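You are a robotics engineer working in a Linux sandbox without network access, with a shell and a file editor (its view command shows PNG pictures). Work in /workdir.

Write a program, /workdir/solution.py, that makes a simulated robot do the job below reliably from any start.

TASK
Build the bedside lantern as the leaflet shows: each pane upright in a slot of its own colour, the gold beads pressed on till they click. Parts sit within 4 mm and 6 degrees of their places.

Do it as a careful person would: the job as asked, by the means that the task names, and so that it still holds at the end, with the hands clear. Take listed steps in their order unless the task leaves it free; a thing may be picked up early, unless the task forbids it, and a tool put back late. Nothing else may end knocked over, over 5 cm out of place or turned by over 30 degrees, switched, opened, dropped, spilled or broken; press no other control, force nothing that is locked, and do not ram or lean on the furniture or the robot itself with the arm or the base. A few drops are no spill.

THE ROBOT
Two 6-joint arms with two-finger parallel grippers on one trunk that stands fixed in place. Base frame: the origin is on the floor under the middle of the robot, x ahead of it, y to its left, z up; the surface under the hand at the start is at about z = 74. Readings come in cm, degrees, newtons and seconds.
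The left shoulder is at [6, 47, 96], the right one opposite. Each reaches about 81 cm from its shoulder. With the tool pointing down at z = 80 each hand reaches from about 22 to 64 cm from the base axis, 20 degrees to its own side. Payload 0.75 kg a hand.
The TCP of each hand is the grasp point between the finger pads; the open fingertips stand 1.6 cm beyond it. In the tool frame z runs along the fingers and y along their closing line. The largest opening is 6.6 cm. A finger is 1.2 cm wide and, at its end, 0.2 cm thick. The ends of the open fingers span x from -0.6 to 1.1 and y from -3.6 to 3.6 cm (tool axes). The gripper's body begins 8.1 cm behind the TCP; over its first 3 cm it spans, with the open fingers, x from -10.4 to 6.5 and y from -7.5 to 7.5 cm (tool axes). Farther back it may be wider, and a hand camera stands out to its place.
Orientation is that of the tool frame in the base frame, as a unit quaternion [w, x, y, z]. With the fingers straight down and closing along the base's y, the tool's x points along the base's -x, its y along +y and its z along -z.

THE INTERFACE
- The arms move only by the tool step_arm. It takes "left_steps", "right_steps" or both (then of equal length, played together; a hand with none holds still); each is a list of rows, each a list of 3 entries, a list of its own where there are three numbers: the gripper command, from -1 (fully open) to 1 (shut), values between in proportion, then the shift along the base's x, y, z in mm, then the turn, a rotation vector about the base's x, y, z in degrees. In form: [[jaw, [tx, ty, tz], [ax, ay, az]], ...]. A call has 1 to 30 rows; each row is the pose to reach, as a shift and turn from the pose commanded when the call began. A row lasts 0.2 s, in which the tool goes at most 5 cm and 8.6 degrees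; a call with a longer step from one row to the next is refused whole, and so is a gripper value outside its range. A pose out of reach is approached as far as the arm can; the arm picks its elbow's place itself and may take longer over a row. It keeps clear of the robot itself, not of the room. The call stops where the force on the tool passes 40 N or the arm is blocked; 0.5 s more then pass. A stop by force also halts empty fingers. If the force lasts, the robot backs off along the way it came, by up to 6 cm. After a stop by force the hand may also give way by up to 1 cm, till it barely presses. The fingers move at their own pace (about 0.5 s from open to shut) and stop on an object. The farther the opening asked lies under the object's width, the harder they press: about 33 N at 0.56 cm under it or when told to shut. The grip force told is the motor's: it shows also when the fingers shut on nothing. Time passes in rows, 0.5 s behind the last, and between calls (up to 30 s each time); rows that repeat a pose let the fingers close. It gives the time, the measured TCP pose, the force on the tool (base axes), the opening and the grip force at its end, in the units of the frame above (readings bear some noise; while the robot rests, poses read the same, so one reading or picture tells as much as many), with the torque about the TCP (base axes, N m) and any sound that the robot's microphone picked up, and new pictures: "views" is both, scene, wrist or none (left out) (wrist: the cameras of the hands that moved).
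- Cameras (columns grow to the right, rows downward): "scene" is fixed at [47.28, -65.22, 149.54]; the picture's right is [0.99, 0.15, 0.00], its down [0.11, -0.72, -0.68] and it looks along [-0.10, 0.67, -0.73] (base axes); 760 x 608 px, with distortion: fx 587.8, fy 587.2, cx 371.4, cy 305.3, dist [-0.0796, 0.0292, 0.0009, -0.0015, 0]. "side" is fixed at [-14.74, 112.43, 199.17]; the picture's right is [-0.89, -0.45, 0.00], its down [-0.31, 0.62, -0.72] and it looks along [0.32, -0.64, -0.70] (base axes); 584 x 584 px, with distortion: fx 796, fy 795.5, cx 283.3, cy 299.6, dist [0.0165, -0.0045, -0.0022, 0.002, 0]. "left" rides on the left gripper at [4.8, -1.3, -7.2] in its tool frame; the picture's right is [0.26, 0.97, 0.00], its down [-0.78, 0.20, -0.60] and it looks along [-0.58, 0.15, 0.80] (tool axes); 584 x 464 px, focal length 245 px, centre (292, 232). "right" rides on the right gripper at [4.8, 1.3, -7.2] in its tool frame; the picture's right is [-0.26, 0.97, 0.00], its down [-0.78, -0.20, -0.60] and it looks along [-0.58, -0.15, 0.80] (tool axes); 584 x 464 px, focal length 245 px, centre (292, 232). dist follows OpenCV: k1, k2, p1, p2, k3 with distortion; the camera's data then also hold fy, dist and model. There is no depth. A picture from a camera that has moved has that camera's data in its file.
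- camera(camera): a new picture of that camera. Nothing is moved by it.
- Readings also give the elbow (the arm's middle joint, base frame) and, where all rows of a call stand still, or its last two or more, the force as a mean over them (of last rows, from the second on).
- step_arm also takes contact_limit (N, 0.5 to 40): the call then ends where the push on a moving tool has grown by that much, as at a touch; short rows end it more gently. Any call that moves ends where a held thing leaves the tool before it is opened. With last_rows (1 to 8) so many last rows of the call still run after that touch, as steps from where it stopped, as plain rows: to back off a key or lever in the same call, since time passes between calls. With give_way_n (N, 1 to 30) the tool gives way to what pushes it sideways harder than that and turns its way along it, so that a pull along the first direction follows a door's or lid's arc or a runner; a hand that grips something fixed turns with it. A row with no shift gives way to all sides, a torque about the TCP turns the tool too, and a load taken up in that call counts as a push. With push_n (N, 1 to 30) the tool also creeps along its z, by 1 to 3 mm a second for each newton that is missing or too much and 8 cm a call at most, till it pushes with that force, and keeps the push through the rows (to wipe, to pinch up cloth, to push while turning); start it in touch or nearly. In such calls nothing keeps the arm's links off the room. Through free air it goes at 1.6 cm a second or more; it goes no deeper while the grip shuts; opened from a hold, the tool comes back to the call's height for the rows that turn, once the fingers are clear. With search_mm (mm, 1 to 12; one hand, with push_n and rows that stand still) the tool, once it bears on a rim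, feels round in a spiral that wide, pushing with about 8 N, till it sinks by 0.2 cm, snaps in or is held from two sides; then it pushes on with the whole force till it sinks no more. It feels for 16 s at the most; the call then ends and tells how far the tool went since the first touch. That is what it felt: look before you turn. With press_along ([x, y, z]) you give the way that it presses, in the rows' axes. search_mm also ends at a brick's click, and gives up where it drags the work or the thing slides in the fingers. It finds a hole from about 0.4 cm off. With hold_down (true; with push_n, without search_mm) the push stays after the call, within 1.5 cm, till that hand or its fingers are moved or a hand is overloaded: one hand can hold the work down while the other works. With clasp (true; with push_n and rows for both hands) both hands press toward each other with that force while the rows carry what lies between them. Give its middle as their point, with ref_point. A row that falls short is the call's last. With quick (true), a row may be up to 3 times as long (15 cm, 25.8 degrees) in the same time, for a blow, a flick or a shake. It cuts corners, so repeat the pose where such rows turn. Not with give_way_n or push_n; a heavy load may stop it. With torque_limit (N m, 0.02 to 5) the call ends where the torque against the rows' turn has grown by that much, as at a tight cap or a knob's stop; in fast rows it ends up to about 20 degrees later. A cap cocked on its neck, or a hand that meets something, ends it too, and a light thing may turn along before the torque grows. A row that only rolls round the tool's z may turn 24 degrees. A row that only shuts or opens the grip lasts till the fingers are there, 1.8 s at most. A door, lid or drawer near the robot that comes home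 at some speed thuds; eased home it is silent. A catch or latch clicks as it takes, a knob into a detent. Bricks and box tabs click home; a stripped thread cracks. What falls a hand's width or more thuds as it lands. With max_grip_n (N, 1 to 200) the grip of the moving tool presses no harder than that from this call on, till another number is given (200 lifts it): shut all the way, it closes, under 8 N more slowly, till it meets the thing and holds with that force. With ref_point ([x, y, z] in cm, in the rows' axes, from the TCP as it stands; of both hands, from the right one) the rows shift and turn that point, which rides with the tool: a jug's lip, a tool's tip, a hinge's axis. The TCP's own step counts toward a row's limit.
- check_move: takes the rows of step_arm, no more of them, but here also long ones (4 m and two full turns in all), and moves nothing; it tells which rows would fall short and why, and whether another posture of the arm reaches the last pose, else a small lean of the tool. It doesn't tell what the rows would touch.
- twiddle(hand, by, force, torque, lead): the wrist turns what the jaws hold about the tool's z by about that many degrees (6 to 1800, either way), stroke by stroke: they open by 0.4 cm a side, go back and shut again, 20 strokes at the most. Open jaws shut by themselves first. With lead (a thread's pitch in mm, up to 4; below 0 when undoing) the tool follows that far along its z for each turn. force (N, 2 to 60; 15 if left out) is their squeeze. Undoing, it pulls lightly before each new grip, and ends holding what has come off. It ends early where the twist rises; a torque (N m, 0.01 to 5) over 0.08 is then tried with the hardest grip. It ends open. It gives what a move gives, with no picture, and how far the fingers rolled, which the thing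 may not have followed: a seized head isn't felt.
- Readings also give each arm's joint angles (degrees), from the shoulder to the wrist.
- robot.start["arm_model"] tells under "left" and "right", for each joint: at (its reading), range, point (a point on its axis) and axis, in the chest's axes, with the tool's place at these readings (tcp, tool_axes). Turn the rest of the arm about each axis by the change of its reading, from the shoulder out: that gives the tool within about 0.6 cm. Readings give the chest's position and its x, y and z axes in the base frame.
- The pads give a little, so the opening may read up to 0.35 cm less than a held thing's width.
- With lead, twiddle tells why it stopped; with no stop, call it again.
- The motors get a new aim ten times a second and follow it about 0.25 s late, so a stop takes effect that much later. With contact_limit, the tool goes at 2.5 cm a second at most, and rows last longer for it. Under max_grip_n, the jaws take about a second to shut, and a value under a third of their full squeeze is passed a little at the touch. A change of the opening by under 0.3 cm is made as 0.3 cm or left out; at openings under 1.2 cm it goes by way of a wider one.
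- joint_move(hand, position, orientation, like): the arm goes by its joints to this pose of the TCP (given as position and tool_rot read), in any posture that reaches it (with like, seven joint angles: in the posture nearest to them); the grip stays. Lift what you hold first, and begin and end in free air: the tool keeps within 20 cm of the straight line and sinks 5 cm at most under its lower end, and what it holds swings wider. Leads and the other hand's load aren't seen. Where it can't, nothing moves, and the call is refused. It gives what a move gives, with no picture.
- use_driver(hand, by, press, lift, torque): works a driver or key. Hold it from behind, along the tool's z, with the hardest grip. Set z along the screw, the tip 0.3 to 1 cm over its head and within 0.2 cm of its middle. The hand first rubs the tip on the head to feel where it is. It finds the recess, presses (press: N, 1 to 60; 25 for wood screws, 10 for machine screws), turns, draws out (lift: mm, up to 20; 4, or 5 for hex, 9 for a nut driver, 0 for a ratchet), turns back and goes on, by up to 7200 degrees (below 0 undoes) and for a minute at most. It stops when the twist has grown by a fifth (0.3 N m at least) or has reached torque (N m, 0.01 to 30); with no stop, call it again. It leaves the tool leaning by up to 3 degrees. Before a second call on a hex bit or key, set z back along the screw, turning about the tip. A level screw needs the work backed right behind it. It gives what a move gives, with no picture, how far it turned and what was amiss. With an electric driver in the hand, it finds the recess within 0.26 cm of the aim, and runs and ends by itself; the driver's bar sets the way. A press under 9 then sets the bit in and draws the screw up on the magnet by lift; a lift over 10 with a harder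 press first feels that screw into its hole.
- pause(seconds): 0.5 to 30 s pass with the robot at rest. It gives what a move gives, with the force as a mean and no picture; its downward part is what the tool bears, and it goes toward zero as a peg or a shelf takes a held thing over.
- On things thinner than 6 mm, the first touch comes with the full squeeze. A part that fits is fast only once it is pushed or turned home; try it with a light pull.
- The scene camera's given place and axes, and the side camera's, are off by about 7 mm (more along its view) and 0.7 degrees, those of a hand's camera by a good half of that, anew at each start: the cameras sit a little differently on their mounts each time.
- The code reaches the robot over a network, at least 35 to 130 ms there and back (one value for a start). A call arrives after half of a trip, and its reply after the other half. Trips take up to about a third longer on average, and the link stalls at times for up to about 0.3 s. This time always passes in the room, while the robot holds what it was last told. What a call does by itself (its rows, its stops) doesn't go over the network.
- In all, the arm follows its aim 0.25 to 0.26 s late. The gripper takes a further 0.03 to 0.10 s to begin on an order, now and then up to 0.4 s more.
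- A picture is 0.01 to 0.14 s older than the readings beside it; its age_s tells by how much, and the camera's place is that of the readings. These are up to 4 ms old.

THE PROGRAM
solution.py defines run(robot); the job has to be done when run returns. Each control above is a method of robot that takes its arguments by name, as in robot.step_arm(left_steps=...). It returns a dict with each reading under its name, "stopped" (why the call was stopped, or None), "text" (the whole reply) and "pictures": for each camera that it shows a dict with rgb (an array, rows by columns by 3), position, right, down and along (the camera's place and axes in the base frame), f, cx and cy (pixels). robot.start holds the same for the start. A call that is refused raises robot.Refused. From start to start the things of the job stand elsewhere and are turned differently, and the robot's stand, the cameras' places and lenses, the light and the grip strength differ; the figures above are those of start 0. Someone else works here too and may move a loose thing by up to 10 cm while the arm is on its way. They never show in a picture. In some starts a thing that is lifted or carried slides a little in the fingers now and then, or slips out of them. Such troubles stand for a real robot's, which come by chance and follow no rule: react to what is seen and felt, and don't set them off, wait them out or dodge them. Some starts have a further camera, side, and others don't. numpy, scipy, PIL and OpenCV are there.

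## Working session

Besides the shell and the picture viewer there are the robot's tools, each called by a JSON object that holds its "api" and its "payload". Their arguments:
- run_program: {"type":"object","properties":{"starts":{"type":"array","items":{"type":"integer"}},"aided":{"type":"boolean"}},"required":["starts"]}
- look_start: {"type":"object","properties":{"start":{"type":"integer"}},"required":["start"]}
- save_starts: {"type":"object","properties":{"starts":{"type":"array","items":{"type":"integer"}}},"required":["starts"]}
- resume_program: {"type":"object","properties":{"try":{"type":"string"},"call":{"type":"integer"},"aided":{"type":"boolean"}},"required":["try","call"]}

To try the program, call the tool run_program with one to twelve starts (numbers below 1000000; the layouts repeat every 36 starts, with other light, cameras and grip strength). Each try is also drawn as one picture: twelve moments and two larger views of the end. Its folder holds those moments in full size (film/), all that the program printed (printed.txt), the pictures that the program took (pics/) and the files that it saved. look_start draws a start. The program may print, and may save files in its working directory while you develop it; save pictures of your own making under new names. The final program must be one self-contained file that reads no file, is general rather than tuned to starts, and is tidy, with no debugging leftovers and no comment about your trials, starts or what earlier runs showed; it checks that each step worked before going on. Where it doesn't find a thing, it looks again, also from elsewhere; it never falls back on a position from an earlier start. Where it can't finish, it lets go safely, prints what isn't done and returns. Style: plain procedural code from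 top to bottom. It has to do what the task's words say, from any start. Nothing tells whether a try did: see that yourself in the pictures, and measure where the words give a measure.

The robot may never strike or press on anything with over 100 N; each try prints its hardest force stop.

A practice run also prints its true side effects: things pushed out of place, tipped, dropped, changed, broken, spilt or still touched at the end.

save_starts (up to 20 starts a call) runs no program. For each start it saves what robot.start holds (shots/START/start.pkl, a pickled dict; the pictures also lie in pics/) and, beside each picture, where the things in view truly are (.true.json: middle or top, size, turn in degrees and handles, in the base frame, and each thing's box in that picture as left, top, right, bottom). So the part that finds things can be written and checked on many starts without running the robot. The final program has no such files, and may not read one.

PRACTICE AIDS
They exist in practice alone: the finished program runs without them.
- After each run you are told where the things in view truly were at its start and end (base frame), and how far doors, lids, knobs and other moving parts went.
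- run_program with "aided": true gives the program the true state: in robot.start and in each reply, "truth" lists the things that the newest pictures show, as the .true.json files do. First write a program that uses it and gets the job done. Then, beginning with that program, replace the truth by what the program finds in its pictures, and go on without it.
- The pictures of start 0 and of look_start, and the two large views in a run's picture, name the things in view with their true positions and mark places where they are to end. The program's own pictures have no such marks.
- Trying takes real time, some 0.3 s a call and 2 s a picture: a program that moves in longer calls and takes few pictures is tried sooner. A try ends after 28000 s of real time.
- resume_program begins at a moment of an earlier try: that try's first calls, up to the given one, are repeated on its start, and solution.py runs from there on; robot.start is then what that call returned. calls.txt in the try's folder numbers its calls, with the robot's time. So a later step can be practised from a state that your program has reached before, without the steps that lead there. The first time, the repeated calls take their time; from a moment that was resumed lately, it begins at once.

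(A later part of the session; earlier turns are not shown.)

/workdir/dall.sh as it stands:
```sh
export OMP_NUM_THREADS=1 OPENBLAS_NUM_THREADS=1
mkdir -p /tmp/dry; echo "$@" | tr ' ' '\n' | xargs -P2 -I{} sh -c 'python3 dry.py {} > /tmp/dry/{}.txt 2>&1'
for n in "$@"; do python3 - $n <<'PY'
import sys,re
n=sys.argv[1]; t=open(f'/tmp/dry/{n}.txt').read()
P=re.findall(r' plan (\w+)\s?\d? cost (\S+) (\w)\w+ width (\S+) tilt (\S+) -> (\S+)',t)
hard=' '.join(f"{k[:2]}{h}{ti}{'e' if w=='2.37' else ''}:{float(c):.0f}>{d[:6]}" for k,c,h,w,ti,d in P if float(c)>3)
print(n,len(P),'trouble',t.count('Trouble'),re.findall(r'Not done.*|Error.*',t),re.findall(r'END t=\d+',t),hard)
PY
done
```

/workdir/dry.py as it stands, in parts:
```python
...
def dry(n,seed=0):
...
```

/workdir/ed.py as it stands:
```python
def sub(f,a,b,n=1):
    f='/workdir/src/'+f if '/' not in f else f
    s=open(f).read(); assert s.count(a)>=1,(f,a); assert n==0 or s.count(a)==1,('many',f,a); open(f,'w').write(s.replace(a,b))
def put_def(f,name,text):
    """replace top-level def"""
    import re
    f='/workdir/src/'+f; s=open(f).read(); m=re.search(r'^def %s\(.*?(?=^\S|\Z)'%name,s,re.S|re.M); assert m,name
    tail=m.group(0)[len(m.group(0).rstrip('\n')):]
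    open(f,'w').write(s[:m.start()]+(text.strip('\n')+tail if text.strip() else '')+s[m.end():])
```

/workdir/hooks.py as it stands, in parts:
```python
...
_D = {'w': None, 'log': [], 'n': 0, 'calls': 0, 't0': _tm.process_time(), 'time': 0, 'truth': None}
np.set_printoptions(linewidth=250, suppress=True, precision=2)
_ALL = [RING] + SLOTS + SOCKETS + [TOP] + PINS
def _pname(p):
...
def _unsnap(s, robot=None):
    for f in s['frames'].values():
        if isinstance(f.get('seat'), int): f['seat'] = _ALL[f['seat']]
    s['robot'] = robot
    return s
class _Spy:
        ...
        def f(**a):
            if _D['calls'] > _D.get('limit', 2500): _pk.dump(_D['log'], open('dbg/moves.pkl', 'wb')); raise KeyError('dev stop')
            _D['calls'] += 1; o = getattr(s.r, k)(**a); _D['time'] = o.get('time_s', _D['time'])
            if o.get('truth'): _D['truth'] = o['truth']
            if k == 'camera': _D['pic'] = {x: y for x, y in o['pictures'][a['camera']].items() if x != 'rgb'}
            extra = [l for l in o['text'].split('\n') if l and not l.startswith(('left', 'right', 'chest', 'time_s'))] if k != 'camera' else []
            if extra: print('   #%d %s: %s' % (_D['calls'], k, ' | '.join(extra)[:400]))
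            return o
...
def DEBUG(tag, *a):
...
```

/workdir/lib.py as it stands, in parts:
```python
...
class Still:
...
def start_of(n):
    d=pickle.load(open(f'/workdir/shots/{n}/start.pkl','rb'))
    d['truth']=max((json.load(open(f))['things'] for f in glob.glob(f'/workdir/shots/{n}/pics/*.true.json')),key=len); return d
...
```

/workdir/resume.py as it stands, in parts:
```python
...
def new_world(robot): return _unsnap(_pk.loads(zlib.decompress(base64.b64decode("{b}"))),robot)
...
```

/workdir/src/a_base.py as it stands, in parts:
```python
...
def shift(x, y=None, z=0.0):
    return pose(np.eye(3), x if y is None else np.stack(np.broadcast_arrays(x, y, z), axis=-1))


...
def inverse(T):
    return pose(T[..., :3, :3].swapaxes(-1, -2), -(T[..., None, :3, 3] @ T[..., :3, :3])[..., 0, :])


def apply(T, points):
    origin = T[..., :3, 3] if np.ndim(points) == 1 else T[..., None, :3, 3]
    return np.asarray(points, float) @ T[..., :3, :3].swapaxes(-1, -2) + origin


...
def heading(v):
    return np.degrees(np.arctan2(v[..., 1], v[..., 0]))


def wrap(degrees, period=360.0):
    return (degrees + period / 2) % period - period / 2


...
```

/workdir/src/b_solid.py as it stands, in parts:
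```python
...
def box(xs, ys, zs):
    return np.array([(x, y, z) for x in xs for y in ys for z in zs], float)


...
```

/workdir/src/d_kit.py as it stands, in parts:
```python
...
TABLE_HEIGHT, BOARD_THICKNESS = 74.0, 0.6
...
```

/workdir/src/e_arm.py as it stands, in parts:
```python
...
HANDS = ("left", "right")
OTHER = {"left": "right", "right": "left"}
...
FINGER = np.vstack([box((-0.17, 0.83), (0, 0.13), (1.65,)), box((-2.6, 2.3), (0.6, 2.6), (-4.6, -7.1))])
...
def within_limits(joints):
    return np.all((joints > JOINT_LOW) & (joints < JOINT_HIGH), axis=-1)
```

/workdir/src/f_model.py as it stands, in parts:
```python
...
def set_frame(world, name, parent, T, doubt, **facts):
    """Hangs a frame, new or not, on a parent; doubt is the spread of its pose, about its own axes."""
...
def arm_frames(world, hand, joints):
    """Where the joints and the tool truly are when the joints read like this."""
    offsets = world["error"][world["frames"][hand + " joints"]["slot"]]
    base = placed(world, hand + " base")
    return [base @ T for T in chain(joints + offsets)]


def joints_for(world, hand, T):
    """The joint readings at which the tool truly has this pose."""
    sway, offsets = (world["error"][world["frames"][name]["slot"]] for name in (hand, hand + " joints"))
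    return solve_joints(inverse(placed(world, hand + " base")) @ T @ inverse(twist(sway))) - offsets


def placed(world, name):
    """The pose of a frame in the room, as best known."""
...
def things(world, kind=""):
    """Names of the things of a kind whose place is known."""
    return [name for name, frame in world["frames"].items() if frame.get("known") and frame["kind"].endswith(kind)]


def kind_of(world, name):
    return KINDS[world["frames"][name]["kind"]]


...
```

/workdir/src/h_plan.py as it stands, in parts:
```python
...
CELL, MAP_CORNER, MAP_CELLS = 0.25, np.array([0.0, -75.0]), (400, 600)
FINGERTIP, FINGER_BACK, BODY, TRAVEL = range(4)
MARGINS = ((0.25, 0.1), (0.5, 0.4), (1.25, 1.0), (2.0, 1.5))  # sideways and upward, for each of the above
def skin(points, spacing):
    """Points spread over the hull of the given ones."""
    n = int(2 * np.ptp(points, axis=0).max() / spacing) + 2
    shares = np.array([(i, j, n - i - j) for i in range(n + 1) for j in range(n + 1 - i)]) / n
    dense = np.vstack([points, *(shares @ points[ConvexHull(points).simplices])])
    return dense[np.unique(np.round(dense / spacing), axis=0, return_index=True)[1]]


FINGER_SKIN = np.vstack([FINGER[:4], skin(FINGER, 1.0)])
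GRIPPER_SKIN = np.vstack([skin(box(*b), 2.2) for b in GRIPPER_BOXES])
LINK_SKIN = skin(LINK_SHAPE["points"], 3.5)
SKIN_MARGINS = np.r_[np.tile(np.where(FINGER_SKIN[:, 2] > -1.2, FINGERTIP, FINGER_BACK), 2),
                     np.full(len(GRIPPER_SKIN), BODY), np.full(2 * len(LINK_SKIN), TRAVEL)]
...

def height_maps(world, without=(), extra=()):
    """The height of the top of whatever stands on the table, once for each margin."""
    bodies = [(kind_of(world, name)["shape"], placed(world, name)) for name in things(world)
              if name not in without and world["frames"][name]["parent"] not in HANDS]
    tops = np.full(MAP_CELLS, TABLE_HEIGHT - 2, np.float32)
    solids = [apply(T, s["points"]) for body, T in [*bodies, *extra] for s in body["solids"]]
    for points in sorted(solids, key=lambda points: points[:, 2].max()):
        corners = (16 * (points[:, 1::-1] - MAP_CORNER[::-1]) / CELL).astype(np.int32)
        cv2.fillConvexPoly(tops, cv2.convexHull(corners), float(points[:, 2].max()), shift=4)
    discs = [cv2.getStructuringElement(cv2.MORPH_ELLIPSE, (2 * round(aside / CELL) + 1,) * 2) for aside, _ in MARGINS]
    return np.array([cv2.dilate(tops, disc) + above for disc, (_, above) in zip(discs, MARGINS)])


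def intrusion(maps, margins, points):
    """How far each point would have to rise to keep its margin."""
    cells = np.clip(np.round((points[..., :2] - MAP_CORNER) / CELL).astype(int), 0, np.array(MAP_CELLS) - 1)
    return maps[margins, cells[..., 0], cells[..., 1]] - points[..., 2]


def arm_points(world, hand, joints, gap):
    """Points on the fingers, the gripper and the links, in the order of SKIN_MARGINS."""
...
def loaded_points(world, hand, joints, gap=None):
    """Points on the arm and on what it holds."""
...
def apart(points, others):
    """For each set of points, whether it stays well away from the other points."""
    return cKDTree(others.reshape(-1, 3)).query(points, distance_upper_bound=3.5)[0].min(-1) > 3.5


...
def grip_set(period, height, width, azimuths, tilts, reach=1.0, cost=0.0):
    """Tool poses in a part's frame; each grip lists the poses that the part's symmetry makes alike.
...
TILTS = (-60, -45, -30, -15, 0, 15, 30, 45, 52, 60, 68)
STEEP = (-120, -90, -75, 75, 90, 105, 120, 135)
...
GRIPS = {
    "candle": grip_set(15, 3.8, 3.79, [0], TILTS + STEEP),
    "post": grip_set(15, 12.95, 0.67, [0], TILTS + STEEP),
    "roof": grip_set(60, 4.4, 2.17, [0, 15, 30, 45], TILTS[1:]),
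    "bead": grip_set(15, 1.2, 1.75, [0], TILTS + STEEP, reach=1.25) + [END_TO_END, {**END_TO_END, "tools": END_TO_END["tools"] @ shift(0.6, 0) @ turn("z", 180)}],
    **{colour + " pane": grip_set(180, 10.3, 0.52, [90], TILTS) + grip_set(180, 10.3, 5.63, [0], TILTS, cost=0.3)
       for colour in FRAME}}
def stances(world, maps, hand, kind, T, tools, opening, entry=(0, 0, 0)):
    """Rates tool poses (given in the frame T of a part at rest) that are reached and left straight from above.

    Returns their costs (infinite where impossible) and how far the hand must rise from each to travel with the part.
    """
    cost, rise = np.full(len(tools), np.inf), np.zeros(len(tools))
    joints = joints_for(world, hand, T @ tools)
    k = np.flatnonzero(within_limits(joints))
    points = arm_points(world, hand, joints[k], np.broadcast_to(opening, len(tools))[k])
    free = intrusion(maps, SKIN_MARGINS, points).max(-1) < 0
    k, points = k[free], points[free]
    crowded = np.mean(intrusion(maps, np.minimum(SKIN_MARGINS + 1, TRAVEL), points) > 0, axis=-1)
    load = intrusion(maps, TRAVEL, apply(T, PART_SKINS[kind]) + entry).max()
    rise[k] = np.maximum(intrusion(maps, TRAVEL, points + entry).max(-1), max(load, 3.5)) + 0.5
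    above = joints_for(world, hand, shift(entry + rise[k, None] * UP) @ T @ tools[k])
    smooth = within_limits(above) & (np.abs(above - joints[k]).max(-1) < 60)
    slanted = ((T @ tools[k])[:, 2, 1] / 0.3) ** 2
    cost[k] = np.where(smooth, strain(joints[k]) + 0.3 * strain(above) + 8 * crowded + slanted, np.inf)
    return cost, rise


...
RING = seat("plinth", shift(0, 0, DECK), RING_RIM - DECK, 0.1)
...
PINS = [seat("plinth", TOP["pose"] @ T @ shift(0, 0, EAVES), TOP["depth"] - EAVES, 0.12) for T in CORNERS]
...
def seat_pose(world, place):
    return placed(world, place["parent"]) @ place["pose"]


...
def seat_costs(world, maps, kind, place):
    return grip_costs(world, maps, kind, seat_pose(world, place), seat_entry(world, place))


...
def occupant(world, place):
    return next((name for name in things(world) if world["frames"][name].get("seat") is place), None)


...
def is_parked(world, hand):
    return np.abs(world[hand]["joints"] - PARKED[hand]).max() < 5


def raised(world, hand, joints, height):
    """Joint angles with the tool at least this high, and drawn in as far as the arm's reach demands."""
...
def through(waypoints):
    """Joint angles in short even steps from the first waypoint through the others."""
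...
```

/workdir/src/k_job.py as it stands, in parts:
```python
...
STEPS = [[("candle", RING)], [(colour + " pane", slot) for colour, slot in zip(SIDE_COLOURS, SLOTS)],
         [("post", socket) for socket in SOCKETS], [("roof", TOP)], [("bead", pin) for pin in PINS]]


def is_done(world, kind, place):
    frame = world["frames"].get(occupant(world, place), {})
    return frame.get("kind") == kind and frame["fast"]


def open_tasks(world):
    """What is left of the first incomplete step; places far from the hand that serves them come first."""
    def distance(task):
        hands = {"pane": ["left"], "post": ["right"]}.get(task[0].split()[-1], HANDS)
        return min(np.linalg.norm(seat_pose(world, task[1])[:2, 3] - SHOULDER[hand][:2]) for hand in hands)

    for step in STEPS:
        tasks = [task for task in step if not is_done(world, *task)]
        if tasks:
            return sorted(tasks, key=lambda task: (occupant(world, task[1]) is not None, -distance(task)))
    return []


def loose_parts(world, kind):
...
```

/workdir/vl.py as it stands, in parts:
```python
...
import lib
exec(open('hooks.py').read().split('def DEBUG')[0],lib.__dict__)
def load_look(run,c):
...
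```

```bash
cd /workdir && for n in 2 7 15 23 26; do echo == $n; grep "STEP\|plan\|rescue" /tmp/dry/$n.txt | sed 's/t=.*STEP//' | paste -sd' ' | cut -c1-900; done; for n in 0 3 28; do echo == $n; grep "STEP\|plan\|rescue\|Troub" /tmp/dry/$n.txt | sed 's/t=.*STEP//' | grep "bead\|Troub" | paste -sd' ' | cut -c1-1500; done; cat m6.py; python3 m6.py | head -40
```

```text
== 2
#23  candle ring  plan candle cost 0.45 right width 3.79 tilt 45 -> ring #40  green pane slot5  plan pane 4 cost 2.86 left width 5.63 tilt 52 -> slot5 #61  blue pane slot0  plan pane 5 cost 0.49 left width 0.52 tilt 45 -> slot4 #81  blue pane slot0  plan pane 0 cost 0.15 left width 0.52 tilt 30 -> slot1 #99  blue pane slot0  plan pane 1 cost 0.51 left width 0.52 tilt 30 -> slot3 #119  blue pane slot0  plan pane 2 cost 1.01 left width 0.52 tilt 45 -> slot2 #140  blue pane slot0  no plan
== 7
#23  candle ring  plan candle cost 0.25 right width 3.79 tilt 30 -> ring #40  green pane slot5  plan pane 4 cost 3.79 left width 5.63 tilt 30 -> slot2 #61  green pane slot5  plan pane 2 cost 4.59 left width 0.52 tilt 45 -> slot3 #81  green pane slot5  plan pane 2 cost 0.58 right width 0.52 tilt 45 -> slot5 #102  blue pane slot0  plan pane 5 cost 1.16 left width 0.52 tilt 60 -> slot4 #124  blue pane slot0  plan pane 0 cost 5.63 left width 5.63 tilt 52 -> slot3 #142  blue pane slot0  plan pane 0 cost 0.89 left width 0.52 tilt 45 -> slot1 #160  blue pane slot0  plan pane 1 cost 1.00 left width 0.52 tilt 45 -> slot3 #180  blue pane slot0  no plan
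== 15
#22  candle ring  plan candle cost 0.45 right width 3.79 tilt 45 -> ring #39  green pane slot5  plan pane 4 cost 2.83 left width 5.63 tilt 52 -> slot5 #60  blue pane slot0  plan pane 5 cost 0.44 left width 0.52 tilt 45 -> slot4 #80  blue pane slot0  plan pane 0 cost 0.19 left width 0.52 tilt 30 -> slot1 #98  blue pane slot0  plan pane 3 cost 0.60 left width 0.52 tilt 45 -> slot3 #116  blue pane slot0  plan pane 2 cost 1.23 left width 5.63 tilt 30 -> slot2 #134  blue pane slot0  no plan
== 23
#24  candle ring  plan candle cost 1.56 right width 3.79 tilt 52 -> ring #41  green pane slot5  plan pane 4 cost 2.48 left width 5.63 tilt 45 -> slot5 #62  blue pane slot0  plan pane 5 cost 0.50 left width 0.52 tilt 30 -> slot4 #82  blue pane slot0  plan pane 0 cost 0.16 left width 0.52 tilt 30 -> slot1 #100  blue pane slot0  plan pane 1 cost 0.24 left width 0.52 tilt 30 -> slot3 #120  blue pane slot0  plan pane 2 cost 0.39 left width 0.52 tilt 30 -> slot2 #140  blue pane slot0  no plan
== 26
#23  candle ring  plan candle cost 0.48 right width 3.79 tilt 45 -> ring #40  orange pane slot4  plan pane 0 cost 6.01 left width 5.63 tilt 52 -> slot1 #61  orange pane slot4  no plan
== 0
#295  bead pin5  plan bead 0 cost 1.05 left width 1.75 tilt 52 -> pin0 #317  bead pin5  plan bead 3 cost 3.56 left width 1.75 tilt 52 -> pin3 #337  bead pin5  plan bead 3 cost 0.04 right width 1.75 tilt 30 -> pin4 #360  bead pin5  plan bead 5 cost 0.64 left width 1.75 tilt 52 -> pin3 #383  bead pin5  plan bead 2 cost 1.29 left width 1.75 tilt -60 -> pin1 #403  bead pin5  plan bead 1 cost 7.16 left width 2.37 tilt -117 -> spare[-3. 35.  1.] #421  bead pin5  plan bead 1 cost 0.60 left width 1.75 tilt 52 -> pin2 #441  bead pin5
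== 3
#296  bead pin5  plan bead 5 cost 1.00 left width 1.75 tilt 52 -> pin0 #318  bead pin5  plan bead 1 cost 0.71 right width 1.75 tilt 52 -> pin4 #339  bead pin5  plan bead 2 cost 0.79 left width 1.75 tilt 60 -> pin3 #362  bead pin5  plan bead 3 cost 1.24 left width 1.75 tilt 75 -> pin1 #382  bead pin5  plan bead 4 cost 1.95 left width 1.75 tilt -75 -> pin2 #406  bead pin5
== 28
#298  bead pin5  plan bead 2 cost 1.43 right width 1.75 tilt 52 -> pin4 #320  bead pin5  plan bead 1 cost 1.59 left width 1.75 tilt 60 -> pin0 #342  bead pin5  plan bead 5 cost 1.17 left width 1.75 tilt 60 -> pin3 #366  bead pin5  plan bead 0 cost 1.79 left width 1.75 tilt 90 -> pin1 #388  bead pin5  plan bead 3 cost 6.96 left width 2.37 tilt -180 -> spare[-6. 31.  1.] #405  bead pin5  plan bead 3 cost 0.63 left width 1.75 tilt 52 -> pin2 #425  bead pin5 Trouble: there is no free path.
from lib import *
for n in range(36):
    d=start_of(n); B=true_board(d['truth']); o='%2d board %s yaw %3.0f'%(n,B[:2,3].round(1),heading(B[:3,0]))
    for k in ('plinth','candle','roof'):
        t=[t for t in d['truth'] if k in t['name']]
        if t: p=np.array(t[0]['centre']); o+=' | %s %s L%.0f R%.0f'%(k[0],apply(inverse(B),p)[:2].round(0),*[np.linalg.norm((p-SHOULDER[h])[:2]) for h in HANDS])
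    print(o)
grid([cv2.resize(start_of(n)['pictures']['scene']['rgb'][...,::-1],None,fx=.62,fy=.62) for n in (26,35,16,7,12,23)],3)
 0 board [51.5  3. ] yaw   0 | p [-0. -0.] L63 R68 | c [  4. -15.] L77 R61 | r [  5. -32.] L91 R54
 1 board [51.   3.6] yaw  -1 | p [-0. -0.] L63 R68 | c [  4. -19.] L79 R58 | r [  5. -33.] L92 R52
 2 board [56.3  4.6] yaw  -1 | p [0. 0.] L66 R72 | c [ 10. -15.] L83 R70 | r [  4. -36.] L95 R56
 3 board [51.5  3. ] yaw   0 | p [-0. -0.] L63 R68 | c [  8. -17.] L81 R63 | r [  5. -38.] L96 R52
 4 board [46.5 -2. ] yaw   0 | p [-0. -0.] L64 R61 | c [ 10. -17.] L83 R58 | r [  5. -33.] L93 R47
 5 board [51.5  3. ] yaw   0 | p [-0. -0.] L63 R68 | c [ 11. -16.] L82 R66 | r [  4. -34.] L92 R52
 6 board [45.2 13.4] yaw   1 | p [-0.  0.] L52 R72 | c [ 12. -18.] L72 R67 | r [  4. -36.] L82 R50
 7 board [56.5 -2. ] yaw   0 | p [ 0. -0.] L70 R68 | c [  2. -15.] L83 R61 | r [  2. -33.] L97 R54
 8 board [46.6  9.6] yaw  -1 | p [-3. -0.] L54 R68 | c [  7. -15.] L71 R63 | r [  8. -35.] L87 R53
 9 board [46.3 -2. ] yaw   1 | p [ 0. -0.] L64 R60 | c [  5. -15.] L79 R55 | r [  2. -36.] L95 R44
10 board [51.5 -7. ] yaw   0 | p [-0. -0.] L71 R61 | c [  8. -14.] L87 R59 | r [  0. -37.] L101 R46
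11 board [51.5  8. ] yaw   0 | p [-0.  0.] L60 R71 | c [  2. -15.] L71 R62 | r [  2. -33.] L86 R52
12 board [51.5 -7. ] yaw   0 | p [-0. -0.] L71 R61 | c [  5. -14.] L85 R57 | r [  5. -34.] L101 R51
13 board [51.5  8. ] yaw   0 | p [-0.  0.] L60 R71 | c [  8. -14.] L76 R67 | r [  4. -38.] L91 R52
14 board [46.5  3. ] yaw   0 | p [-0. -0.] L60 R64 | c [  3. -14.] L72 R57 | r [  4. -34.] L90 R48
15 board [56.5  3. ] yaw   0 | p [ 0. -0.] L67 R71 | c [  7. -21.] L87 R65 | r [  7. -38.] L100 R59
16 board [56.2  4.4] yaw  -1 | p [1. 4.] L64 R75 | c [  5. -10.] L76 R69 | r [  1. -33.] L91 R54
17 board [46.5  8. ] yaw   0 | p [-0.  0.] L56 R68 | c [  6. -16.] L72 R61 | r [  3. -35.] L86 R48
18 board [45.8 -1.1] yaw  -2 | p [0. 0.] L62 R61 | c [  7. -19.] L82 R53 | r [  5. -39.] L97 R44
19 board [50.8  9.6] yaw  -0 | p [ 0. -0.] L58 R72 | c [  4. -16.] L72 R63 | r [  0. -31.] L82 R52
20 board [45.7  3.6] yaw   0 | p [0. 0.] L59 R64 | c [  9. -14.] L75 R61 | r [  3. -35.] L89 R45
21 board [55.4 -5.7] yaw   1 | p [-0. -0.] L72 R64 | c [  4. -20.] L90 R58 | r [  8. -38.] L107 R58
22 board [51.5 -2. ] yaw   0 | p [-2.  3.] L64 R65 | c [  9. -12.] L82 R64 | r [  7. -35.] L99 R54
23 board [56.   8.3] yaw  -0 | p [ 0. -0.] L63 R75 | c [  8. -15.] L79 R71 | r [  0. -39.] L92 R53
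24 board [56.5  8. ] yaw   0 | p [0. 0.] L64 R75 | c [  7. -15.] L79 R70 | r [  5. -34.] L92 R60
25 board [51.5 -7. ] yaw   0 | p [-0. -0.] L71 R61 | c [  8. -14.] L87 R59 | r [ -0. -29.] L94 R47
26 board [61.3 -5.8] yaw  -1 | p [ 1. -2.] L78 R69 | c [ 11. -14.] L94 R71 | r [  4. -33.] L104 R59
27 board [55.8  7.8] yaw  -1 | p [-1.  1.] L62 R75 | c [  9. -17.] L81 R70 | r [ -1. -33.] L87 R53
28 board [55.6  9.5] yaw   1 | p [0. 0.] L62 R75 | c [  8. -14.] L78 R72 | r [  5. -33.] L89 R60
29 board [46.5  3. ] yaw   0 | p [-0. -0.] L60 R64 | c [  7. -15.] L76 R59 | r [  2. -30.] L85 R47
30 board [56.5  8. ] yaw   0 | p [0. 0.] L64 R75 | c [  5. -19.] L80 R66 | r [  6. -35.] L93 R59
31 board [46.5  8. ] yaw   0 | p [-0.  0.] L56 R68 | c [  2. -14.] L68 R59 | r [ -0. -32.] L82 R46
32 board [55.   3.9] yaw  -1 | p [ 0. -0.] L65 R71 | c [ 11. -14.] L83 R70 | r [  9. -37.] L99 R59
33 board [51.5  3. ] yaw   0 | p [-0. -0.] L63 R68 | c [  2. -15.] L76 R59 | r [  2. -32.] L89 R50
34 board [56.5  3. ] yaw   0 | p [ 0. -0.] L67 R71 | c [  8. -15.] L83 R68 | r [  7. -32.] L96 R60
35 board [61.5 -7. ] yaw   0 | p [0. 0.] L77 R68 | c [ 11. -20.] L99 R70 | r [  2. -39.] L109 R57
```

```bash
cd /workdir && cat > /tmp/e1.py <<'EOF'
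import sys; sys.path.insert(0,'/workdir')
from ed import *
sub('h_plan.py','skin(FINGER, 1.0)','skin(FINGER, 0.9)')
sub('h_plan.py','skin(box(*b), 2.2)','skin(box(*b), 1.6)')
sub('h_plan.py','''    free = intrusion(maps, SKIN_MARGINS, points).max(-1) < 0
    k, points = k[free], points[free]
    crowded = np.mean(intrusion(maps, np.minimum(SKIN_MARGINS + 1, TRAVEL), points) > 0, axis=-1)
''','''    free = intrusion(maps, np.maximum(SKIN_MARGINS - 1, FINGERTIP), points).max(-1) < 0
    k, points = k[free], points[free]
    crowded = 8 * np.mean(intrusion(maps, np.minimum(SKIN_MARGINS + 1, TRAVEL), points) > 0, axis=-1)
    crowded += 1.5 * (intrusion(maps, SKIN_MARGINS, points).max(-1) > 0)
''')
sub('h_plan.py','8 * crowded + slanted','crowded + slanted')
sub('h_plan.py','grip_set(180, 10.3, 5.63','grip_set(180, 10.6, 5.63')
put_def('k_job.py','open_tasks','''
def open_tasks(world):
    """What is left of the first incomplete step, in an order in which no part blocks the way to a later one."""
    def rank(task):
        bearing = heading((seat_pose(world, task[1]) - placed(world, "plinth"))[:3, 3])
        return occupant(world, task[1]) is not None, np.abs(wrap(bearing - np.array(order))).argmin()

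    for step, order in zip(STEPS, BEARINGS):
        tasks = [task for task in step if not is_done(world, *task)]
        if tasks:
            return sorted(tasks, key=rank)
    return []
''')
sub('k_job.py','''[("bead", pin) for pin in PINS]]
''','''[("bead", pin) for pin in PINS]]
BEARINGS = [[0], [0, -60, -120, 60, 180, 120], [30, 90, -30, 150, -90, -150], [0], [-30, 30, -90, 90, -150, 150]]
''')
EOF
python3 /tmp/e1.py; time sh dall.sh $(seq 0 35)
```

```text
0 19 trouble 0 ['Not done: bead.'] ['END t=804'] ber60:4>pin4
1 23 trouble 0 [] ['END t=937'] bel90:5>pin3 bel-180e:7>spare[ ber-117e:7>spare[
2 21 trouble 0 ['Not done: bead.'] ['END t=897'] pal30:4>slot3 ber75:4>pin2 ber-90:4>pin3 ber-75:5>pin2
3 19 trouble 0 ['Not done: bead.'] ['END t=796'] 
4 23 trouble 0 [] ['END t=940'] bel-75:5>pin3 bel-180e:7>spare[ ber-117e:9>spare[
5 19 trouble 0 ['Not done: bead.'] ['END t=801'] 
6 21 trouble 0 [] ['END t=921'] ber-180e:8>spare[
7 5 trouble 0 ['Not done: blue pane, orange pane, post, post, post, post, post, post, roof, bead, bead, bead, bead, bead, bead.'] ['END t=277'] pal45:7>slot3 pal-60:5>slot5 pal45:7>slot1
8 24 trouble 0 [] ['END t=1006'] bel-90:5>pin1 bel-117e:7>spare[ bel105:9>pin1 ber-120:9>spare[
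9 21 trouble 0 [] ['END t=872'] ber-90:3>pin3 ber-180e:7>spare[
10 21 trouble 0 ['Not done: bead.'] ['END t=898'] pal45:4>slot1 pal30:3>slot2 pal-60:5>slot4
11 21 trouble 0 [] ['END t=907'] bel45:5>pin2 ber68:5>pin2
12 21 trouble 0 ['Not done: bead.'] ['END t=912'] pal45:4>slot1 pal30:3>slot2 pal-60:5>slot4
13 24 trouble 0 [] ['END t=997'] bel52:5>pin1 ber60:4>pin3 bel-117e:7>spare[ bel-180e:8>spare[
14 70 trouble 52 ['Not done: bead.'] ['END t=795'] ber-117e:8>spare[ ber-117e:8>spare[ ber-117e:8>spare[ ber-117e:8>spare[ ber-117e:8>spare[ ber-117e:8>spare[ ber-117e:8>spare[ ber-117e:8>spare[ ber-117e:8>spare[ ber-117e:8>spare[ ber-117e:8>spare[ ber-117e:8>spare[ ber-117e:8>spare[ ber-117e:8>spare[ ber-117e:8>spare[ ber-117e:8>spare[ ber-117e:8>spare[ ber-117e:8>spare[ ber-117e:8>spare[ ber-117e:8>spare[ ber-117e:8>spare[ ber-117e:8>spare[ ber-117e:8>spare[ ber-117e:8>spare[ ber-117e:8>spare[ ber-117e:8>spare[ ber-117e:8>spare[ ber-117e:8>spare[ ber-117e:8>spare[ ber-117e:8>spare[ ber-117e:8>spare[ ber-117e:8>spare[ ber-117e:8>spare[ ber-117e:8>spare[ ber-117e:8>spare[ ber-117e:8>spare[ ber-117e:8>spare[ ber-117e:8>spare[ ber-117e:8>spare[ ber-117e:8>spare[ ber-117e:8>spare[ ber-117e:8>spare[ ber-117e:8>spare[ ber-117e:8>spare[ ber-117e:8>spare[ ber-117e:8>spare[ ber-117e:8>spare[ ber-117e:8>spare[ ber-117e:8>spare[ ber-117e:8>spare[ ber-117e:8>spare[
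15 19 trouble 0 ['Not done: bead, bead.'] ['END t=804'] pal60:3>slot0 pal30:4>slot3
16 20 trouble 0 ['Not done: bead.'] ['END t=862'] pol60:3>socket ber-90:3>pin0 ber-180e:9>spare[
17 22 trouble 0 [] ['END t=917'] ber-117e:7>spare[ ber-117e:8>spare[
18 20 trouble 0 [] ['END t=838'] 
19 22 trouble 0 [] ['END t=939'] bel-75:3>pin1 ber-180e:7>spare[ bel-120:9>spare[
20 21 trouble 0 [] ['END t=854'] ber60:6>spare[
21 22 trouble 0 ['Not done: bead.'] ['END t=948'] pal45:5>slot1 pal30:4>slot2 pal-60:5>slot4 pal68:3>slot3 ber-180e:8>spare[
22 21 trouble 0 ['Not done: bead.'] ['END t=878'] ber-117e:7>spare[ bel-180e:7>spare[
23 20 trouble 0 ['Not done: bead.'] ['END t=841'] bel60:6>pin1
24 20 trouble 0 ['Not done: bead.'] ['END t=842'] pal45:3>slot5 bel52:7>pin1 bel30:3>pin0
25 24 trouble 0 ['Not done: bead.'] ['END t=1014'] pal45:4>slot1 pal30:3>slot2 pal-60:5>slot4 ber68:4>pin2 ber-180e:7>spare[ bel-117e:7>spare[
26 2 trouble 0 ['Not done: blue pane, green pane, blue pane, orange pane, green pane, post, post, post, post, post, post, roof, bead, bead, bead, bead, bead, bead.'] ['END t=162'] pal52:6>slot1
27 20 trouble 0 ['Not done: bead.'] ['END t=866'] ber52:5>pin0
28 19 trouble 0 ['Not done: bead.'] ['END t=825'] pal45:4>slot5 bel90:3>pin2
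29 21 trouble 0 [] ['END t=869'] ber-180e:8>spare[
30 22 trouble 0 ['Not done: bead.'] ['END t=897'] pal45:3>slot5 ber45:7>pin3 bel30:3>pin0 ber-117e:7>spare[ bel-117e:8>spare[
31 21 trouble 0 [] ['END t=888'] bel-180e:8>spare[
32 19 trouble 0 ['Not done: bead, bead.'] ['END t=796'] pal30:4>slot3
33 19 trouble 0 ['Not done: bead.'] ['END t=800'] 
34 20 trouble 0 ['Not done: bead, bead.'] ['END t=838'] bel90:16>spare[ pal60:3>slot0 pal30:4>slot3
35 4 trouble 0 ['Not done: blue pane, orange pane, orange pane, green pane, post, post, post, post, post, post, roof, bead, bead, bead, bead, bead, bead.'] ['END t=242'] pal52:10>slot2 par45:6>slot3 pal52:6>slot2
real	5m9.408s
user	9m56.786s
sys	0m4.129s
```

```bash
cd /workdir && cat > why.py <<'EOF'
# why are stances infeasible: python3 why.py X Y  (plinth position) for beads on all pins
from lib import *
def built(x,y,upto='roof'):
    w=new_world(Still(start_of(0))); set_frame(w,'board',None,shift(x,y,74.6),np.zeros(6),kind='board',known=True)
    set_frame(w,'plinth','board',np.eye(4),np.zeros(6),kind='plinth',known=True)
    for i,step in enumerate(STEPS[:{'none':0,'candle':1,'pane':2,'post':3,'roof':4}[upto]]):
        for j,(k,p) in enumerate(step): set_frame(w,f'{k} {j}','plinth',p['pose'],np.zeros(6),kind=k,known=True,seat=p,fast=True)
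    return w
if __name__=='__main__':
  w=built(float(sys.argv[1]),float(sys.argv[2])); maps=height_maps(w)
  for pi in map(int,sys.argv[3:]):
    T=seat_pose(w,PINS[pi]); print('pin',pi,T[:3,3])
    for g,t in zip(GRIPS['bead'],TILTS+STEEP):
        for h in HANDS:
            J=joints_for(w,h,T@g['tools']); ok=within_limits(J)
            if not ok.any(): continue
            P=arm_points(w,h,J[ok],np.full(ok.sum(),g['opening'])); I=intrusion(maps,np.maximum(SKIN_MARGINS-1,0),P); fr=I.max(-1)<0
            c,r=stances(w,maps,h,'bead',T,g['tools'],g['opening'])
            k=I.max(-1).argmin(); wp=apply(inverse((T@g['tools'])[ok][k]),P[k,I[k].argmax()])
            print(' tilt',t,h,'ik',ok.sum(),'free',fr.sum(),'fin',np.isfinite(c).sum(),'cost %.1f'%c.min(),'best intr %.1f'%I[k].max(),wp.round(1),'q',J[ok][k].round(0),'rise',r.max().round(1))
EOF
python3 why.py 51.5 3 5
```

```text
pin 5 [58.25 -0.9  88.91]
 tilt -60 left ik 6 free 0 fin 0 cost inf best intr 1.0 [-2.   4.1 -4. ] q [ -29.   67.   26.  -58.   63. -103.] rise 0.0
 tilt -60 right ik 6 free 0 fin 0 cost inf best intr 0.5 [-0.2 -1.8  1.6] q [35. 45. 71. 72. 23. 96.] rise 0.0
 tilt -45 left ik 4 free 0 fin 0 cost inf best intr 0.4 [-10.3  -0.6 -10.3] q [-46.  50.  52.  19.  36. 153.] rise 0.0
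 tilt -45 right ik 5 free 0 fin 0 cost inf best intr 0.5 [-0.2 -1.8  1.6] q [ 36.  48.  55.  28.  38. 140.] rise 0.0
 tilt 45 left ik 5 free 0 fin 0 cost inf best intr 0.4 [ 2.3  2.4 -5.9] q [-49.  56.  38.  31.  50. -47.] rise 0.0
 tilt 45 right ik 6 free 0 fin 0 cost inf best intr 0.6 [0.8 1.8 1.7] q [40. 46. 58.  6. 31. -8.] rise 0.0
 tilt 52 left ik 6 free 0 fin 0 cost inf best intr 0.7 [ 2.6 -0.6 -7.6] q [-46.  47.  59.  30.  26. -38.] rise 0.0
 tilt 52 right ik 6 free 0 fin 0 cost inf best intr 0.6 [0.8 1.8 1.6] q [ 40.  44.  66.  12.  19. -14.] rise 0.0
 tilt 60 left ik 5 free 0 fin 0 cost inf best intr 1.9 [ 5.5  1.9 -7.6] q [-47.  46.  67.  61.  17. -69.] rise 0.0
 tilt 60 right ik 6 free 0 fin 0 cost inf best intr 0.6 [0.8 1.8 1.6] q [ 35.  45.  69.  69.  23. -81.] rise 0.0
 tilt 68 left ik 6 free 0 fin 0 cost inf best intr 1.7 [ 6.6 -2.5 -7.6] q [-28.  66.  33. -70.  60.  88.] rise 0.0
 tilt 68 right ik 6 free 0 fin 0 cost inf best intr 0.5 [0.8 1.8 1.6] q [  34.   45.   75.  102.   24. -113.] rise 0.0
 tilt -90 left ik 3 free 0 fin 0 cost inf best intr 13.1 [-11.8  -0.6 -11.8] q [-57.  66.  49. 105.  60.  61.] rise 0.0
 tilt -90 right ik 3 free 0 fin 0 cost inf best intr 1.8 [-2.6 -4.1 -5. ] q [ 29.  58.  67. 118.  55.  46.] rise 0.0
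 tilt -75 left ik 5 free 0 fin 0 cost inf best intr 2.8 [-2.4  4.  -4. ] q [-28.  66.  38. -81.  60. -82.] rise 0.0
 tilt -75 right ik 5 free 0 fin 0 cost inf best intr 0.5 [-0.2 -1.8  1.6] q [26. 63. 44. 82. 61. 78.] rise 0.0
 tilt 75 left ik 6 free 0 fin 0 cost inf best intr 3.0 [ 6.6 -2.5 -7.6] q [-28.  66.  37. -80.  60.  97.] rise 0.0
 tilt 75 right ik 5 free 0 fin 0 cost inf best intr 0.5 [0.8 1.8 1.7] q [  29.   52.   66.   97.   44. -114.] rise 0.0
 tilt 90 left ik 3 free 0 fin 0 cost inf best intr 6.5 [ 6.6 -2.5 -7.6] q [ -30.   59.   63. -118.   53.  132.] rise 0.0
 tilt 90 right ik 4 free 0 fin 0 cost inf best intr 0.4 [0.8 1.8 1.7] q [  25.   68.   44.  100.   67. -114.] rise 0.0
 tilt 105 left ik 1 free 0 fin 0 cost inf best intr 10.3 [ 6.6 -2.5 -7.6] q [ -31.   67.   57. -132.   65.  141.] rise 0.0
 tilt 105 right ik 1 free 0 fin 0 cost inf best intr 2.7 [ 2.3  4.1 -5.9] q [  29.   66.   61.  131.   68. -142.] rise 0.0
```

```bash
cd /workdir && cat > /tmp/e1.py <<'EOF'
import sys; sys.path.insert(0,'/workdir')
from ed import *
put_def('h_plan.py','height_maps','''
def height_maps(world, without=(), extra=()):
    """The height of the top of whatever stands on the table, once for each margin."""
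    bodies = [(kind_of(world, name)["shape"], placed(world, name)) for name in things(world)
              if name not in without and world["frames"][name]["parent"] not in HANDS]
    tops = np.full(MAP_CELLS, TABLE_HEIGHT - 2)
    for body, T in [*bodies, *extra]:
        for piece in body["solids"]:
            points, planes = apply(T, piece["points"]), piece["planes"] @ inverse(T)
            corners = (points[:, :2] - MAP_CORNER) / CELL
            low, high = (np.clip(bound, 0, MAP_CELLS).astype(int) for bound in (corners.min(0), corners.max(0) + 2))
            inside = np.zeros(np.maximum(high - low, 1), np.uint8)
            cv2.fillConvexPoly(inside, cv2.convexHull((16 * (corners - low)[:, ::-1]).astype(np.int32)), 1, shift=4)
            cells, planes = np.argwhere(inside[:high[0] - low[0], :high[1] - low[1]]) + low, planes[planes[:, 2] > 0.5]
            heights = -((cells * CELL + MAP_CORNER) @ planes[:, :2].T + planes[:, 3]) / planes[:, 2]
            tops[tuple(cells.T)] = np.maximum(tops[tuple(cells.T)], heights.min(1, initial=points[:, 2].max()))
    discs = [cv2.getStructuringElement(cv2.MORPH_ELLIPSE, (2 * round(aside / CELL) + 1,) * 2) for aside, _ in MARGINS]
    return np.array([cv2.dilate(tops.astype(np.float32), disc) + above for disc, (_, above) in zip(discs, MARGINS)])
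''')
EOF
python3 /tmp/e1.py; python3 why.py 51.5 3 5 | grep -v "ik . free 0.*intr [2-9]"; python3 why.py 56.5 3 5 0 | grep -v "ik . free 0.*intr [2-9]"; python3 - <<'EOF'
import sys; sys.path.insert(0,'/workdir')
import os; os.chdir('/workdir')
from why import *
w=built(51,3); t=time.time(); m=height_maps(w); print(time.time()-t); t=time.time(); seat_costs(w,m,'bead',PINS[2]); print(time.time()-t)
EOF
```

```text
pin 5 [58.25 -0.9  88.91]
 tilt -60 left ik 6 free 1 fin 0 cost inf best intr -0.3 [-1.3  3.2 -1.6] q [ -29.   67.   26.  -58.   63. -103.] rise 4.8
 tilt -60 right ik 6 free 3 fin 3 cost 0.5 best intr -0.5 [-0.2  1.8  1.6] q [28. 63. 35. 60. 62. 97.] rise 4.6
 tilt -45 left ik 4 free 0 fin 0 cost inf best intr 0.4 [-10.3  -0.6 -10.3] q [-46.  50.  52.  19.  36. 153.] rise 0.0
 tilt -45 right ik 5 free 3 fin 3 cost 0.6 best intr -0.5 [-0.2  1.8  1.7] q [  45.   46.   58.  -19.   33. -153.] rise 4.0
 tilt 45 left ik 5 free 0 fin 0 cost inf best intr 0.2 [ 2.3  2.4 -5.9] q [-49.  56.  38.  31.  50. -47.] rise 0.0
 tilt 45 right ik 6 free 4 fin 4 cost 0.0 best intr -0.4 [0.8 1.8 1.7] q [ 44.  47.  56. -18.  34.  26.] rise 4.0
 tilt 52 left ik 6 free 0 fin 0 cost inf best intr 0.7 [ 2.6 -0.6 -7.6] q [-46.  47.  59.  30.  26. -38.] rise 0.0
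 tilt 52 right ik 6 free 4 fin 4 cost 0.2 best intr -0.4 [0.8 1.8 1.6] q [ 45.  44.  65. -32.  23.  39.] rise 4.0
 tilt 60 left ik 5 free 0 fin 0 cost inf best intr 1.7 [ 2.6 -0.6 -7.6] q [-47.  46.  67.  61.  17. -69.] rise 0.0
 tilt 60 right ik 6 free 3 fin 3 cost 0.5 best intr -0.4 [0.8 1.8 1.6] q [ 28.  63.  34.  59.  62. -81.] rise 4.0
 tilt 68 left ik 6 free 0 fin 0 cost inf best intr 1.7 [ 6.6 -2.5 -7.6] q [-28.  66.  33. -70.  60.  88.] rise 0.0
 tilt 68 right ik 6 free 2 fin 2 cost 0.8 best intr -0.5 [0.8 1.8 1.7] q [ 27.  62.  40.  72.  61. -92.] rise 4.0
 tilt -90 left ik 3 free 0 fin 0 cost inf best intr 13.1 [-11.8  -0.6 -11.8] q [-57.  66.  49. 105.  60.  61.] rise 0.0
 tilt -90 right ik 3 free 0 fin 0 cost inf best intr 1.8 [-2.6 -4.1 -5. ] q [ 29.  58.  67. 118.  55.  46.] rise 0.0
 tilt -75 left ik 5 free 0 fin 0 cost inf best intr 1.1 [-2.4  4.  -4. ] q [-28.  66.  38. -81.  60. -82.] rise 0.0
 tilt -75 right ik 5 free 1 fin 1 cost 2.9 best intr -0.1 [-1.7 -3.1 -2.2] q [26. 63. 44. 82. 61. 78.] rise 4.0
 tilt 75 right ik 5 free 2 fin 2 cost 1.3 best intr -0.5 [0.8 1.8 1.6] q [  26.   63.   43.   82.   61. -101.] rise 4.0
 tilt 90 right ik 4 free 0 fin 0 cost inf best intr 0.3 [ 1.7  2.1 -2.2] q [  25.   68.   44.  100.   67. -114.] rise 0.0
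pin 5 [63.25 -0.9  88.91]
 tilt -60 right ik 5 free 3 fin 3 cost 3.5 best intr -0.4 [-0.2 -1.8  1.6] q [ 28.  65.  31.  55.  50. 110.] rise 4.6
 tilt -45 right ik 1 free 1 fin 0 cost inf best intr -0.5 [-0.2  1.8  1.6] q [  41.   58.   36.  -12.   42. -163.] rise 4.0
 tilt 45 right ik 2 free 2 fin 0 cost inf best intr -0.4 [0.8 1.8 1.7] q [ 41.  60.  31. -11.  45.  16.] rise 4.0
 tilt 52 left ik 3 free 0 fin 0 cost inf best intr 0.7 [ 2.6 -0.6 -7.6] q [-43.  58.  38.  18.  34. -23.] rise 0.0
 tilt 52 right ik 4 free 3 fin 3 cost 0.4 best intr -0.4 [0.8 1.8 1.7] q [ 41.  54.  47. -19.  29.  23.] rise 4.0
 tilt 60 left ik 4 free 0 fin 0 cost inf best intr 1.7 [ 2.6 -0.6 -7.6] q [-43.  54.  51.  37.  19. -42.] rise 0.0
 tilt 60 right ik 5 free 3 fin 2 cost 0.5 best intr -0.4 [0.8 1.8 1.6] q [ 37.  51.  58.  31.  14. -35.] rise 4.0
 tilt 68 right ik 5 free 1 fin 1 cost 1.9 best intr -0.4 [0.8 1.8 1.6] q [ 28.  63.  38.  70.  46. -85.] rise 4.0
 tilt -90 left ik 2 free 0 fin 0 cost inf best intr 13.1 [-11.8   2.6 -11.8] q [-49.  64.  54. 125.  43.  47.] rise 0.0
 tilt -75 right ik 4 free 0 fin 0 cost inf best intr 0.2 [-2.6 -4.4 -4.6] q [27. 63. 44. 85. 46. 81.] rise 0.0
 tilt 75 right ik 4 free 1 fin 1 cost 1.7 best intr -0.4 [0.8 1.8 1.6] q [ 27.  63.  43.  84.  46. -98.] rise 4.0
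 tilt 90 right ik 3 free 0 fin 0 cost inf best intr 0.9 [ 2.3  4.1 -5. ] q [  26.   68.   45.  109.   52. -119.] rise 0.0
pin 0 [63.25  6.9  88.91]
 tilt -60 left ik 6 free 2 fin 2 cost 0.6 best intr -0.4 [-0.2  1.8  1.7] q [-23.  55.  50. -63.  50. -95.] rise 4.0
 tilt -45 left ik 5 free 3 fin 2 cost 0.5 best intr -0.5 [-0.2  1.8  1.7] q [ -25.   61.   31.  -38.   62. -120.] rise 4.0
 tilt 45 left ik 6 free 4 fin 3 cost 0.0 best intr -0.4 [0.8 1.8 1.6] q [-36.  47.  56.   8.  32. -12.] rise 4.0
 tilt 52 left ik 6 free 4 fin 4 cost 0.2 best intr -0.4 [ 0.8 -1.8  1.6] q [-37.  44.  65.  16.  19. -19.] rise 4.0
 tilt 60 left ik 6 free 3 fin 3 cost 0.6 best intr -0.4 [ 0.8 -1.8  1.6] q [-32.  43.  72. -65.  13.  71.] rise 4.0
 tilt 68 left ik 6 free 2 fin 2 cost 0.7 best intr -0.4 [ 0.8 -1.8  1.7] q [-22.  55.  54. -77.  49.  97.] rise 4.0
 tilt -90 left ik 3 free 0 fin 0 cost inf best intr 1.8 [-2.6  4.1 -5. ] q [ -21.   62.   58. -110.   60.  -55.] rise 0.0
 tilt -75 left ik 5 free 0 fin 0 cost inf best intr 0.2 [-2.6  4.4 -4.6] q [-21.  57.  57. -90.  51. -71.] rise 0.0
 tilt 75 left ik 5 free 1 fin 1 cost 1.1 best intr -0.4 [ 0.8 -1.8  1.6] q [-21.  56.  57. -89.  51. 108.] rise 4.0
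 tilt 90 left ik 3 free 0 fin 0 cost inf best intr 0.9 [ 2.3 -4.1 -5. ] q [ -21.   61.   58. -109.   59.  125.] rise 0.0
 tilt 105 left ik 1 free 0 fin 0 cost inf best intr 12.3 [ 6.6 -2.5 -7.6] q [ -48.   67.   59.  130.   68. -139.] rise 0.0
0.015336275100708008
0.02712702751159668
```

```bash
cd /workdir && python3 - <<'EOF'
s=open('hooks.py').read()
s=s.replace("_ALL = [RING]","""import builtins as _bi
def print(*a):
    if _D.get('dry'): return _bi.print(*a)
    _os.makedirs('dbg', exist_ok=True)
    with open('dbg/log.txt', 'a') as f: _bi.print(*a, file=f)
    if str(a[0]).startswith(('Not done', 'The lantern', 'END')): _bi.print(*a)
_ALL = [RING]""")
s=s.replace("""    for f in s['frames'].values():
""","""    for f in s['frames'].values():
        f.setdefault('fast', True)
""")
open('hooks.py','w').write(s)
s=open('vl.py').read()
s=s.replace("split('def DEBUG')[0],lib.__dict__)","split('def DEBUG')[0],lib.__dict__); lib._D['dry']=True")
open('vl.py','w').write(s)
s=open('dall.sh').read()
s=s.replace("END t=\\d+',t),hard)","END t=\\d+',t),hard[:200])")
open('dall.sh','w').write(s)
EOF
time sh dall.sh $(seq 0 35); grep Trouble /tmp/dry/*.txt | cut -c1-100| sort | uniq -c
```

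```text
0 21 trouble 0 [] ['END t=890'] ber60:4>pin5 ber-120:9>spare[
1 23 trouble 0 [] ['END t=927'] bel90:5>pin3 bel-180e:7>spare[ bel-180e:7>spare[
2 23 trouble 0 [] ['END t=962'] pal30:4>slot3 ber-90:7>pin3 ber90:4>pin3 bel-180e:7>spare[
3 21 trouble 0 [] ['END t=869'] ber-180e:7>spare[
4 22 trouble 0 [] ['END t=911'] bel60:4>pin4 ber-180e:7>spare[ ber-117e:9>spare[
5 21 trouble 0 [] ['END t=868'] ber-117e:7>spare[
6 21 trouble 0 [] ['END t=908'] ber-180e:8>spare[
7 5 trouble 0 ['Not done: blue pane, orange pane, post, post, post, post, post, post, roof, bead, bead, bead, bead, bead, bead.'] ['END t=277'] pal45:7>slot3 pal-60:5>slot5 pal45:7>slot1
8 70 trouble 50 ['Not done: bead, bead.'] ['END t=873'] bel-90:5>pin1 bel-117e:7>spare[ bel105:9>pin1
9 21 trouble 0 [] ['END t=864'] ber-90:3>pin3 ber-180e:7>spare[
10 21 trouble 0 ['Not done: bead.'] ['END t=912'] pal45:4>slot1 pal30:3>slot2 pal-60:5>slot4
11 20 trouble 0 [] ['END t=867'] ber68:5>pin2
12 23 trouble 0 [] ['END t=979'] pal45:4>slot1 pal30:3>slot2 pal-60:5>slot4 bel120:9>spare[
13 23 trouble 0 [] ['END t=963'] ber45:4>pin2 bel-117e:7>spare[ bel-180e:8>spare[
14 70 trouble 52 ['Not done: bead.'] ['END t=788'] ber-117e:8>spare[ ber-117e:8>spare[ ber-117e:8>spare[ ber-117e:8>spare[ ber-117e:8>spare[ ber-117e:8>spare[ ber-117e:8>spare[ ber-117e:8>spare[ ber-117e:8>spare[ ber-117e:8>spare[ ber-117e:8>spare[ be
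15 22 trouble 0 [] ['END t=905'] pal60:3>slot0 pal30:4>slot3 bel-180e:7>spare[
16 23 trouble 0 [] ['END t=955'] pol60:3>socket ber60:5>pin2 ber-90:6>pin0 ber-180e:7>spare[ bel-117e:10>spare[
17 22 trouble 0 [] ['END t=916'] ber-117e:7>spare[ ber-117e:7>spare[
18 20 trouble 0 [] ['END t=830'] 
19 22 trouble 0 [] ['END t=929'] bel-75:3>pin1 ber-180e:7>spare[ ber-120:9>spare[
20 21 trouble 0 [] ['END t=856'] ber60:6>spare[
21 24 trouble 0 [] ['END t=1024'] pal45:5>slot1 pal30:4>slot2 pal-60:5>slot4 pal68:3>slot3 ber-180e:8>spare[ ber-117e:8>spare[
22 23 trouble 0 [] ['END t=936'] ber-117e:7>spare[ bel-180e:7>spare[ ber-117e:11>spare[
23 20 trouble 0 [] ['END t=862'] ber-60:5>pin5 bel68:4>pin4
24 20 trouble 0 [] ['END t=874'] pal45:3>slot5
25 25 trouble 0 [] ['END t=1027'] pal45:4>slot1 pal30:3>slot2 pal-60:5>slot4 bel-117e:7>spare[ ber-180e:7>spare[ ber-117e:9>spare[
26 2 trouble 0 ['Not done: blue pane, green pane, blue pane, orange pane, green pane, post, post, post, post, post, post, roof, bead, bead, bead, bead, bead, bead.'] ['END t=162'] pal52:6>slot1
27 21 trouble 0 [] ['END t=886'] ber-117e:7>spare[
28 22 trouble 0 [] ['END t=920'] pal45:4>slot5 bel45:7>pin4 bel-180e:7>spare[
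29 21 trouble 0 [] ['END t=871'] ber-180e:8>spare[
30 23 trouble 0 [] ['END t=938'] pal45:3>slot5 bel-117e:8>spare[ ber-117e:7>spare[ bel135:11>spare[
31 21 trouble 0 [] ['END t=868'] bel-180e:8>spare[
32 21 trouble 0 [] ['END t=879'] pal30:4>slot3 ber75:4>pin2
33 21 trouble 0 [] ['END t=880'] bel-117e:7>spare[
34 23 trouble 0 [] ['END t=953'] bel90:16>spare[ pal60:3>slot0 pal30:4>slot3 bel-117e:7>spare[
35 4 trouble 0 ['Not done: blue pane, orange pane, orange pane, green pane, post, post, post, post, post, post, roof, bead, bead, bead, bead, bead, bead.'] ['END t=242'] pal52:10>slot2 par45:6>slot3 pal52:6>slot2
     52 /tmp/dry/14.txt:Trouble: there is no free path.
     50 /tmp/dry/8.txt:Trouble: there is no free path.
real	4m48.235s
user	9m23.070s
sys	0m5.499s
```

```bash
cd /workdir && cat > /tmp/w8.py <<'EOF'
import sys,os; sys.path.insert(0,'/workdir'); os.chdir('/workdir')
from dry import *
r0=lib.route
def route(world,maps,hand,goal):
    s=r0(world,maps,hand,goal)
    if s is None and sys._getframe(1).f_code.co_name in('travel','park') and is_parked(world,OTHER[hand]):
        start=world[hand]['joints']; print('FAIL',hand,start,goal,arm_frames(world,hand,goal)[6][:3,3])
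        for height in (0,90,100,112):
            up,o=(raised(world,hand,j,height) for j in (start,goal)); S=np.vstack([through([start,up]),through([up,o]),through([o,goal])]); P=loaded_points(world,hand,S)
            I=intrusion(maps,FINGER_BACK,P); k=I.max(-1).argmax(); print(height,o,len(S),k,I.max().round(1),I[k].argmax(),len(SKIN_MARGINS),P[k,I[k].argmax()],apart(P,loaded_points(world,OTHER[hand],world[OTHER[hand]]['joints'])).all())
        sys.exit()
    return s
lib.route=route
dry(int(sys.argv[1]))
EOF
export OMP_NUM_THREADS=1 OPENBLAS_NUM_THREADS=1; (python3 /tmp/w8.py 8 | tail -8) & python3 /tmp/w8.py 14 | tail -8; wait
```

```text
Trouble: there is no free path.
#442 t=867 cpu=30 STEP bead pin2
 plan bead 4 cost 0.03 right width 1.75 tilt 30 -> pin2
Trouble: there is no free path.
Trouble: there is no free path.
Not done: bead, bead.
END t=873 cpu=30 calls=444
END 8 t 873 pics 203 calls 444
Trouble: there is no free path.
#401 t=783 cpu=37 STEP bead pin2
 plan bead 3 cost 8.20 right width 2.37 tilt -117 -> spare[ -5. -26.   1.]
Trouble: there is no free path.
Trouble: there is no free path.
Not done: bead.
END t=788 cpu=37 calls=403
END 14 t 788 pics 187 calls 403
```

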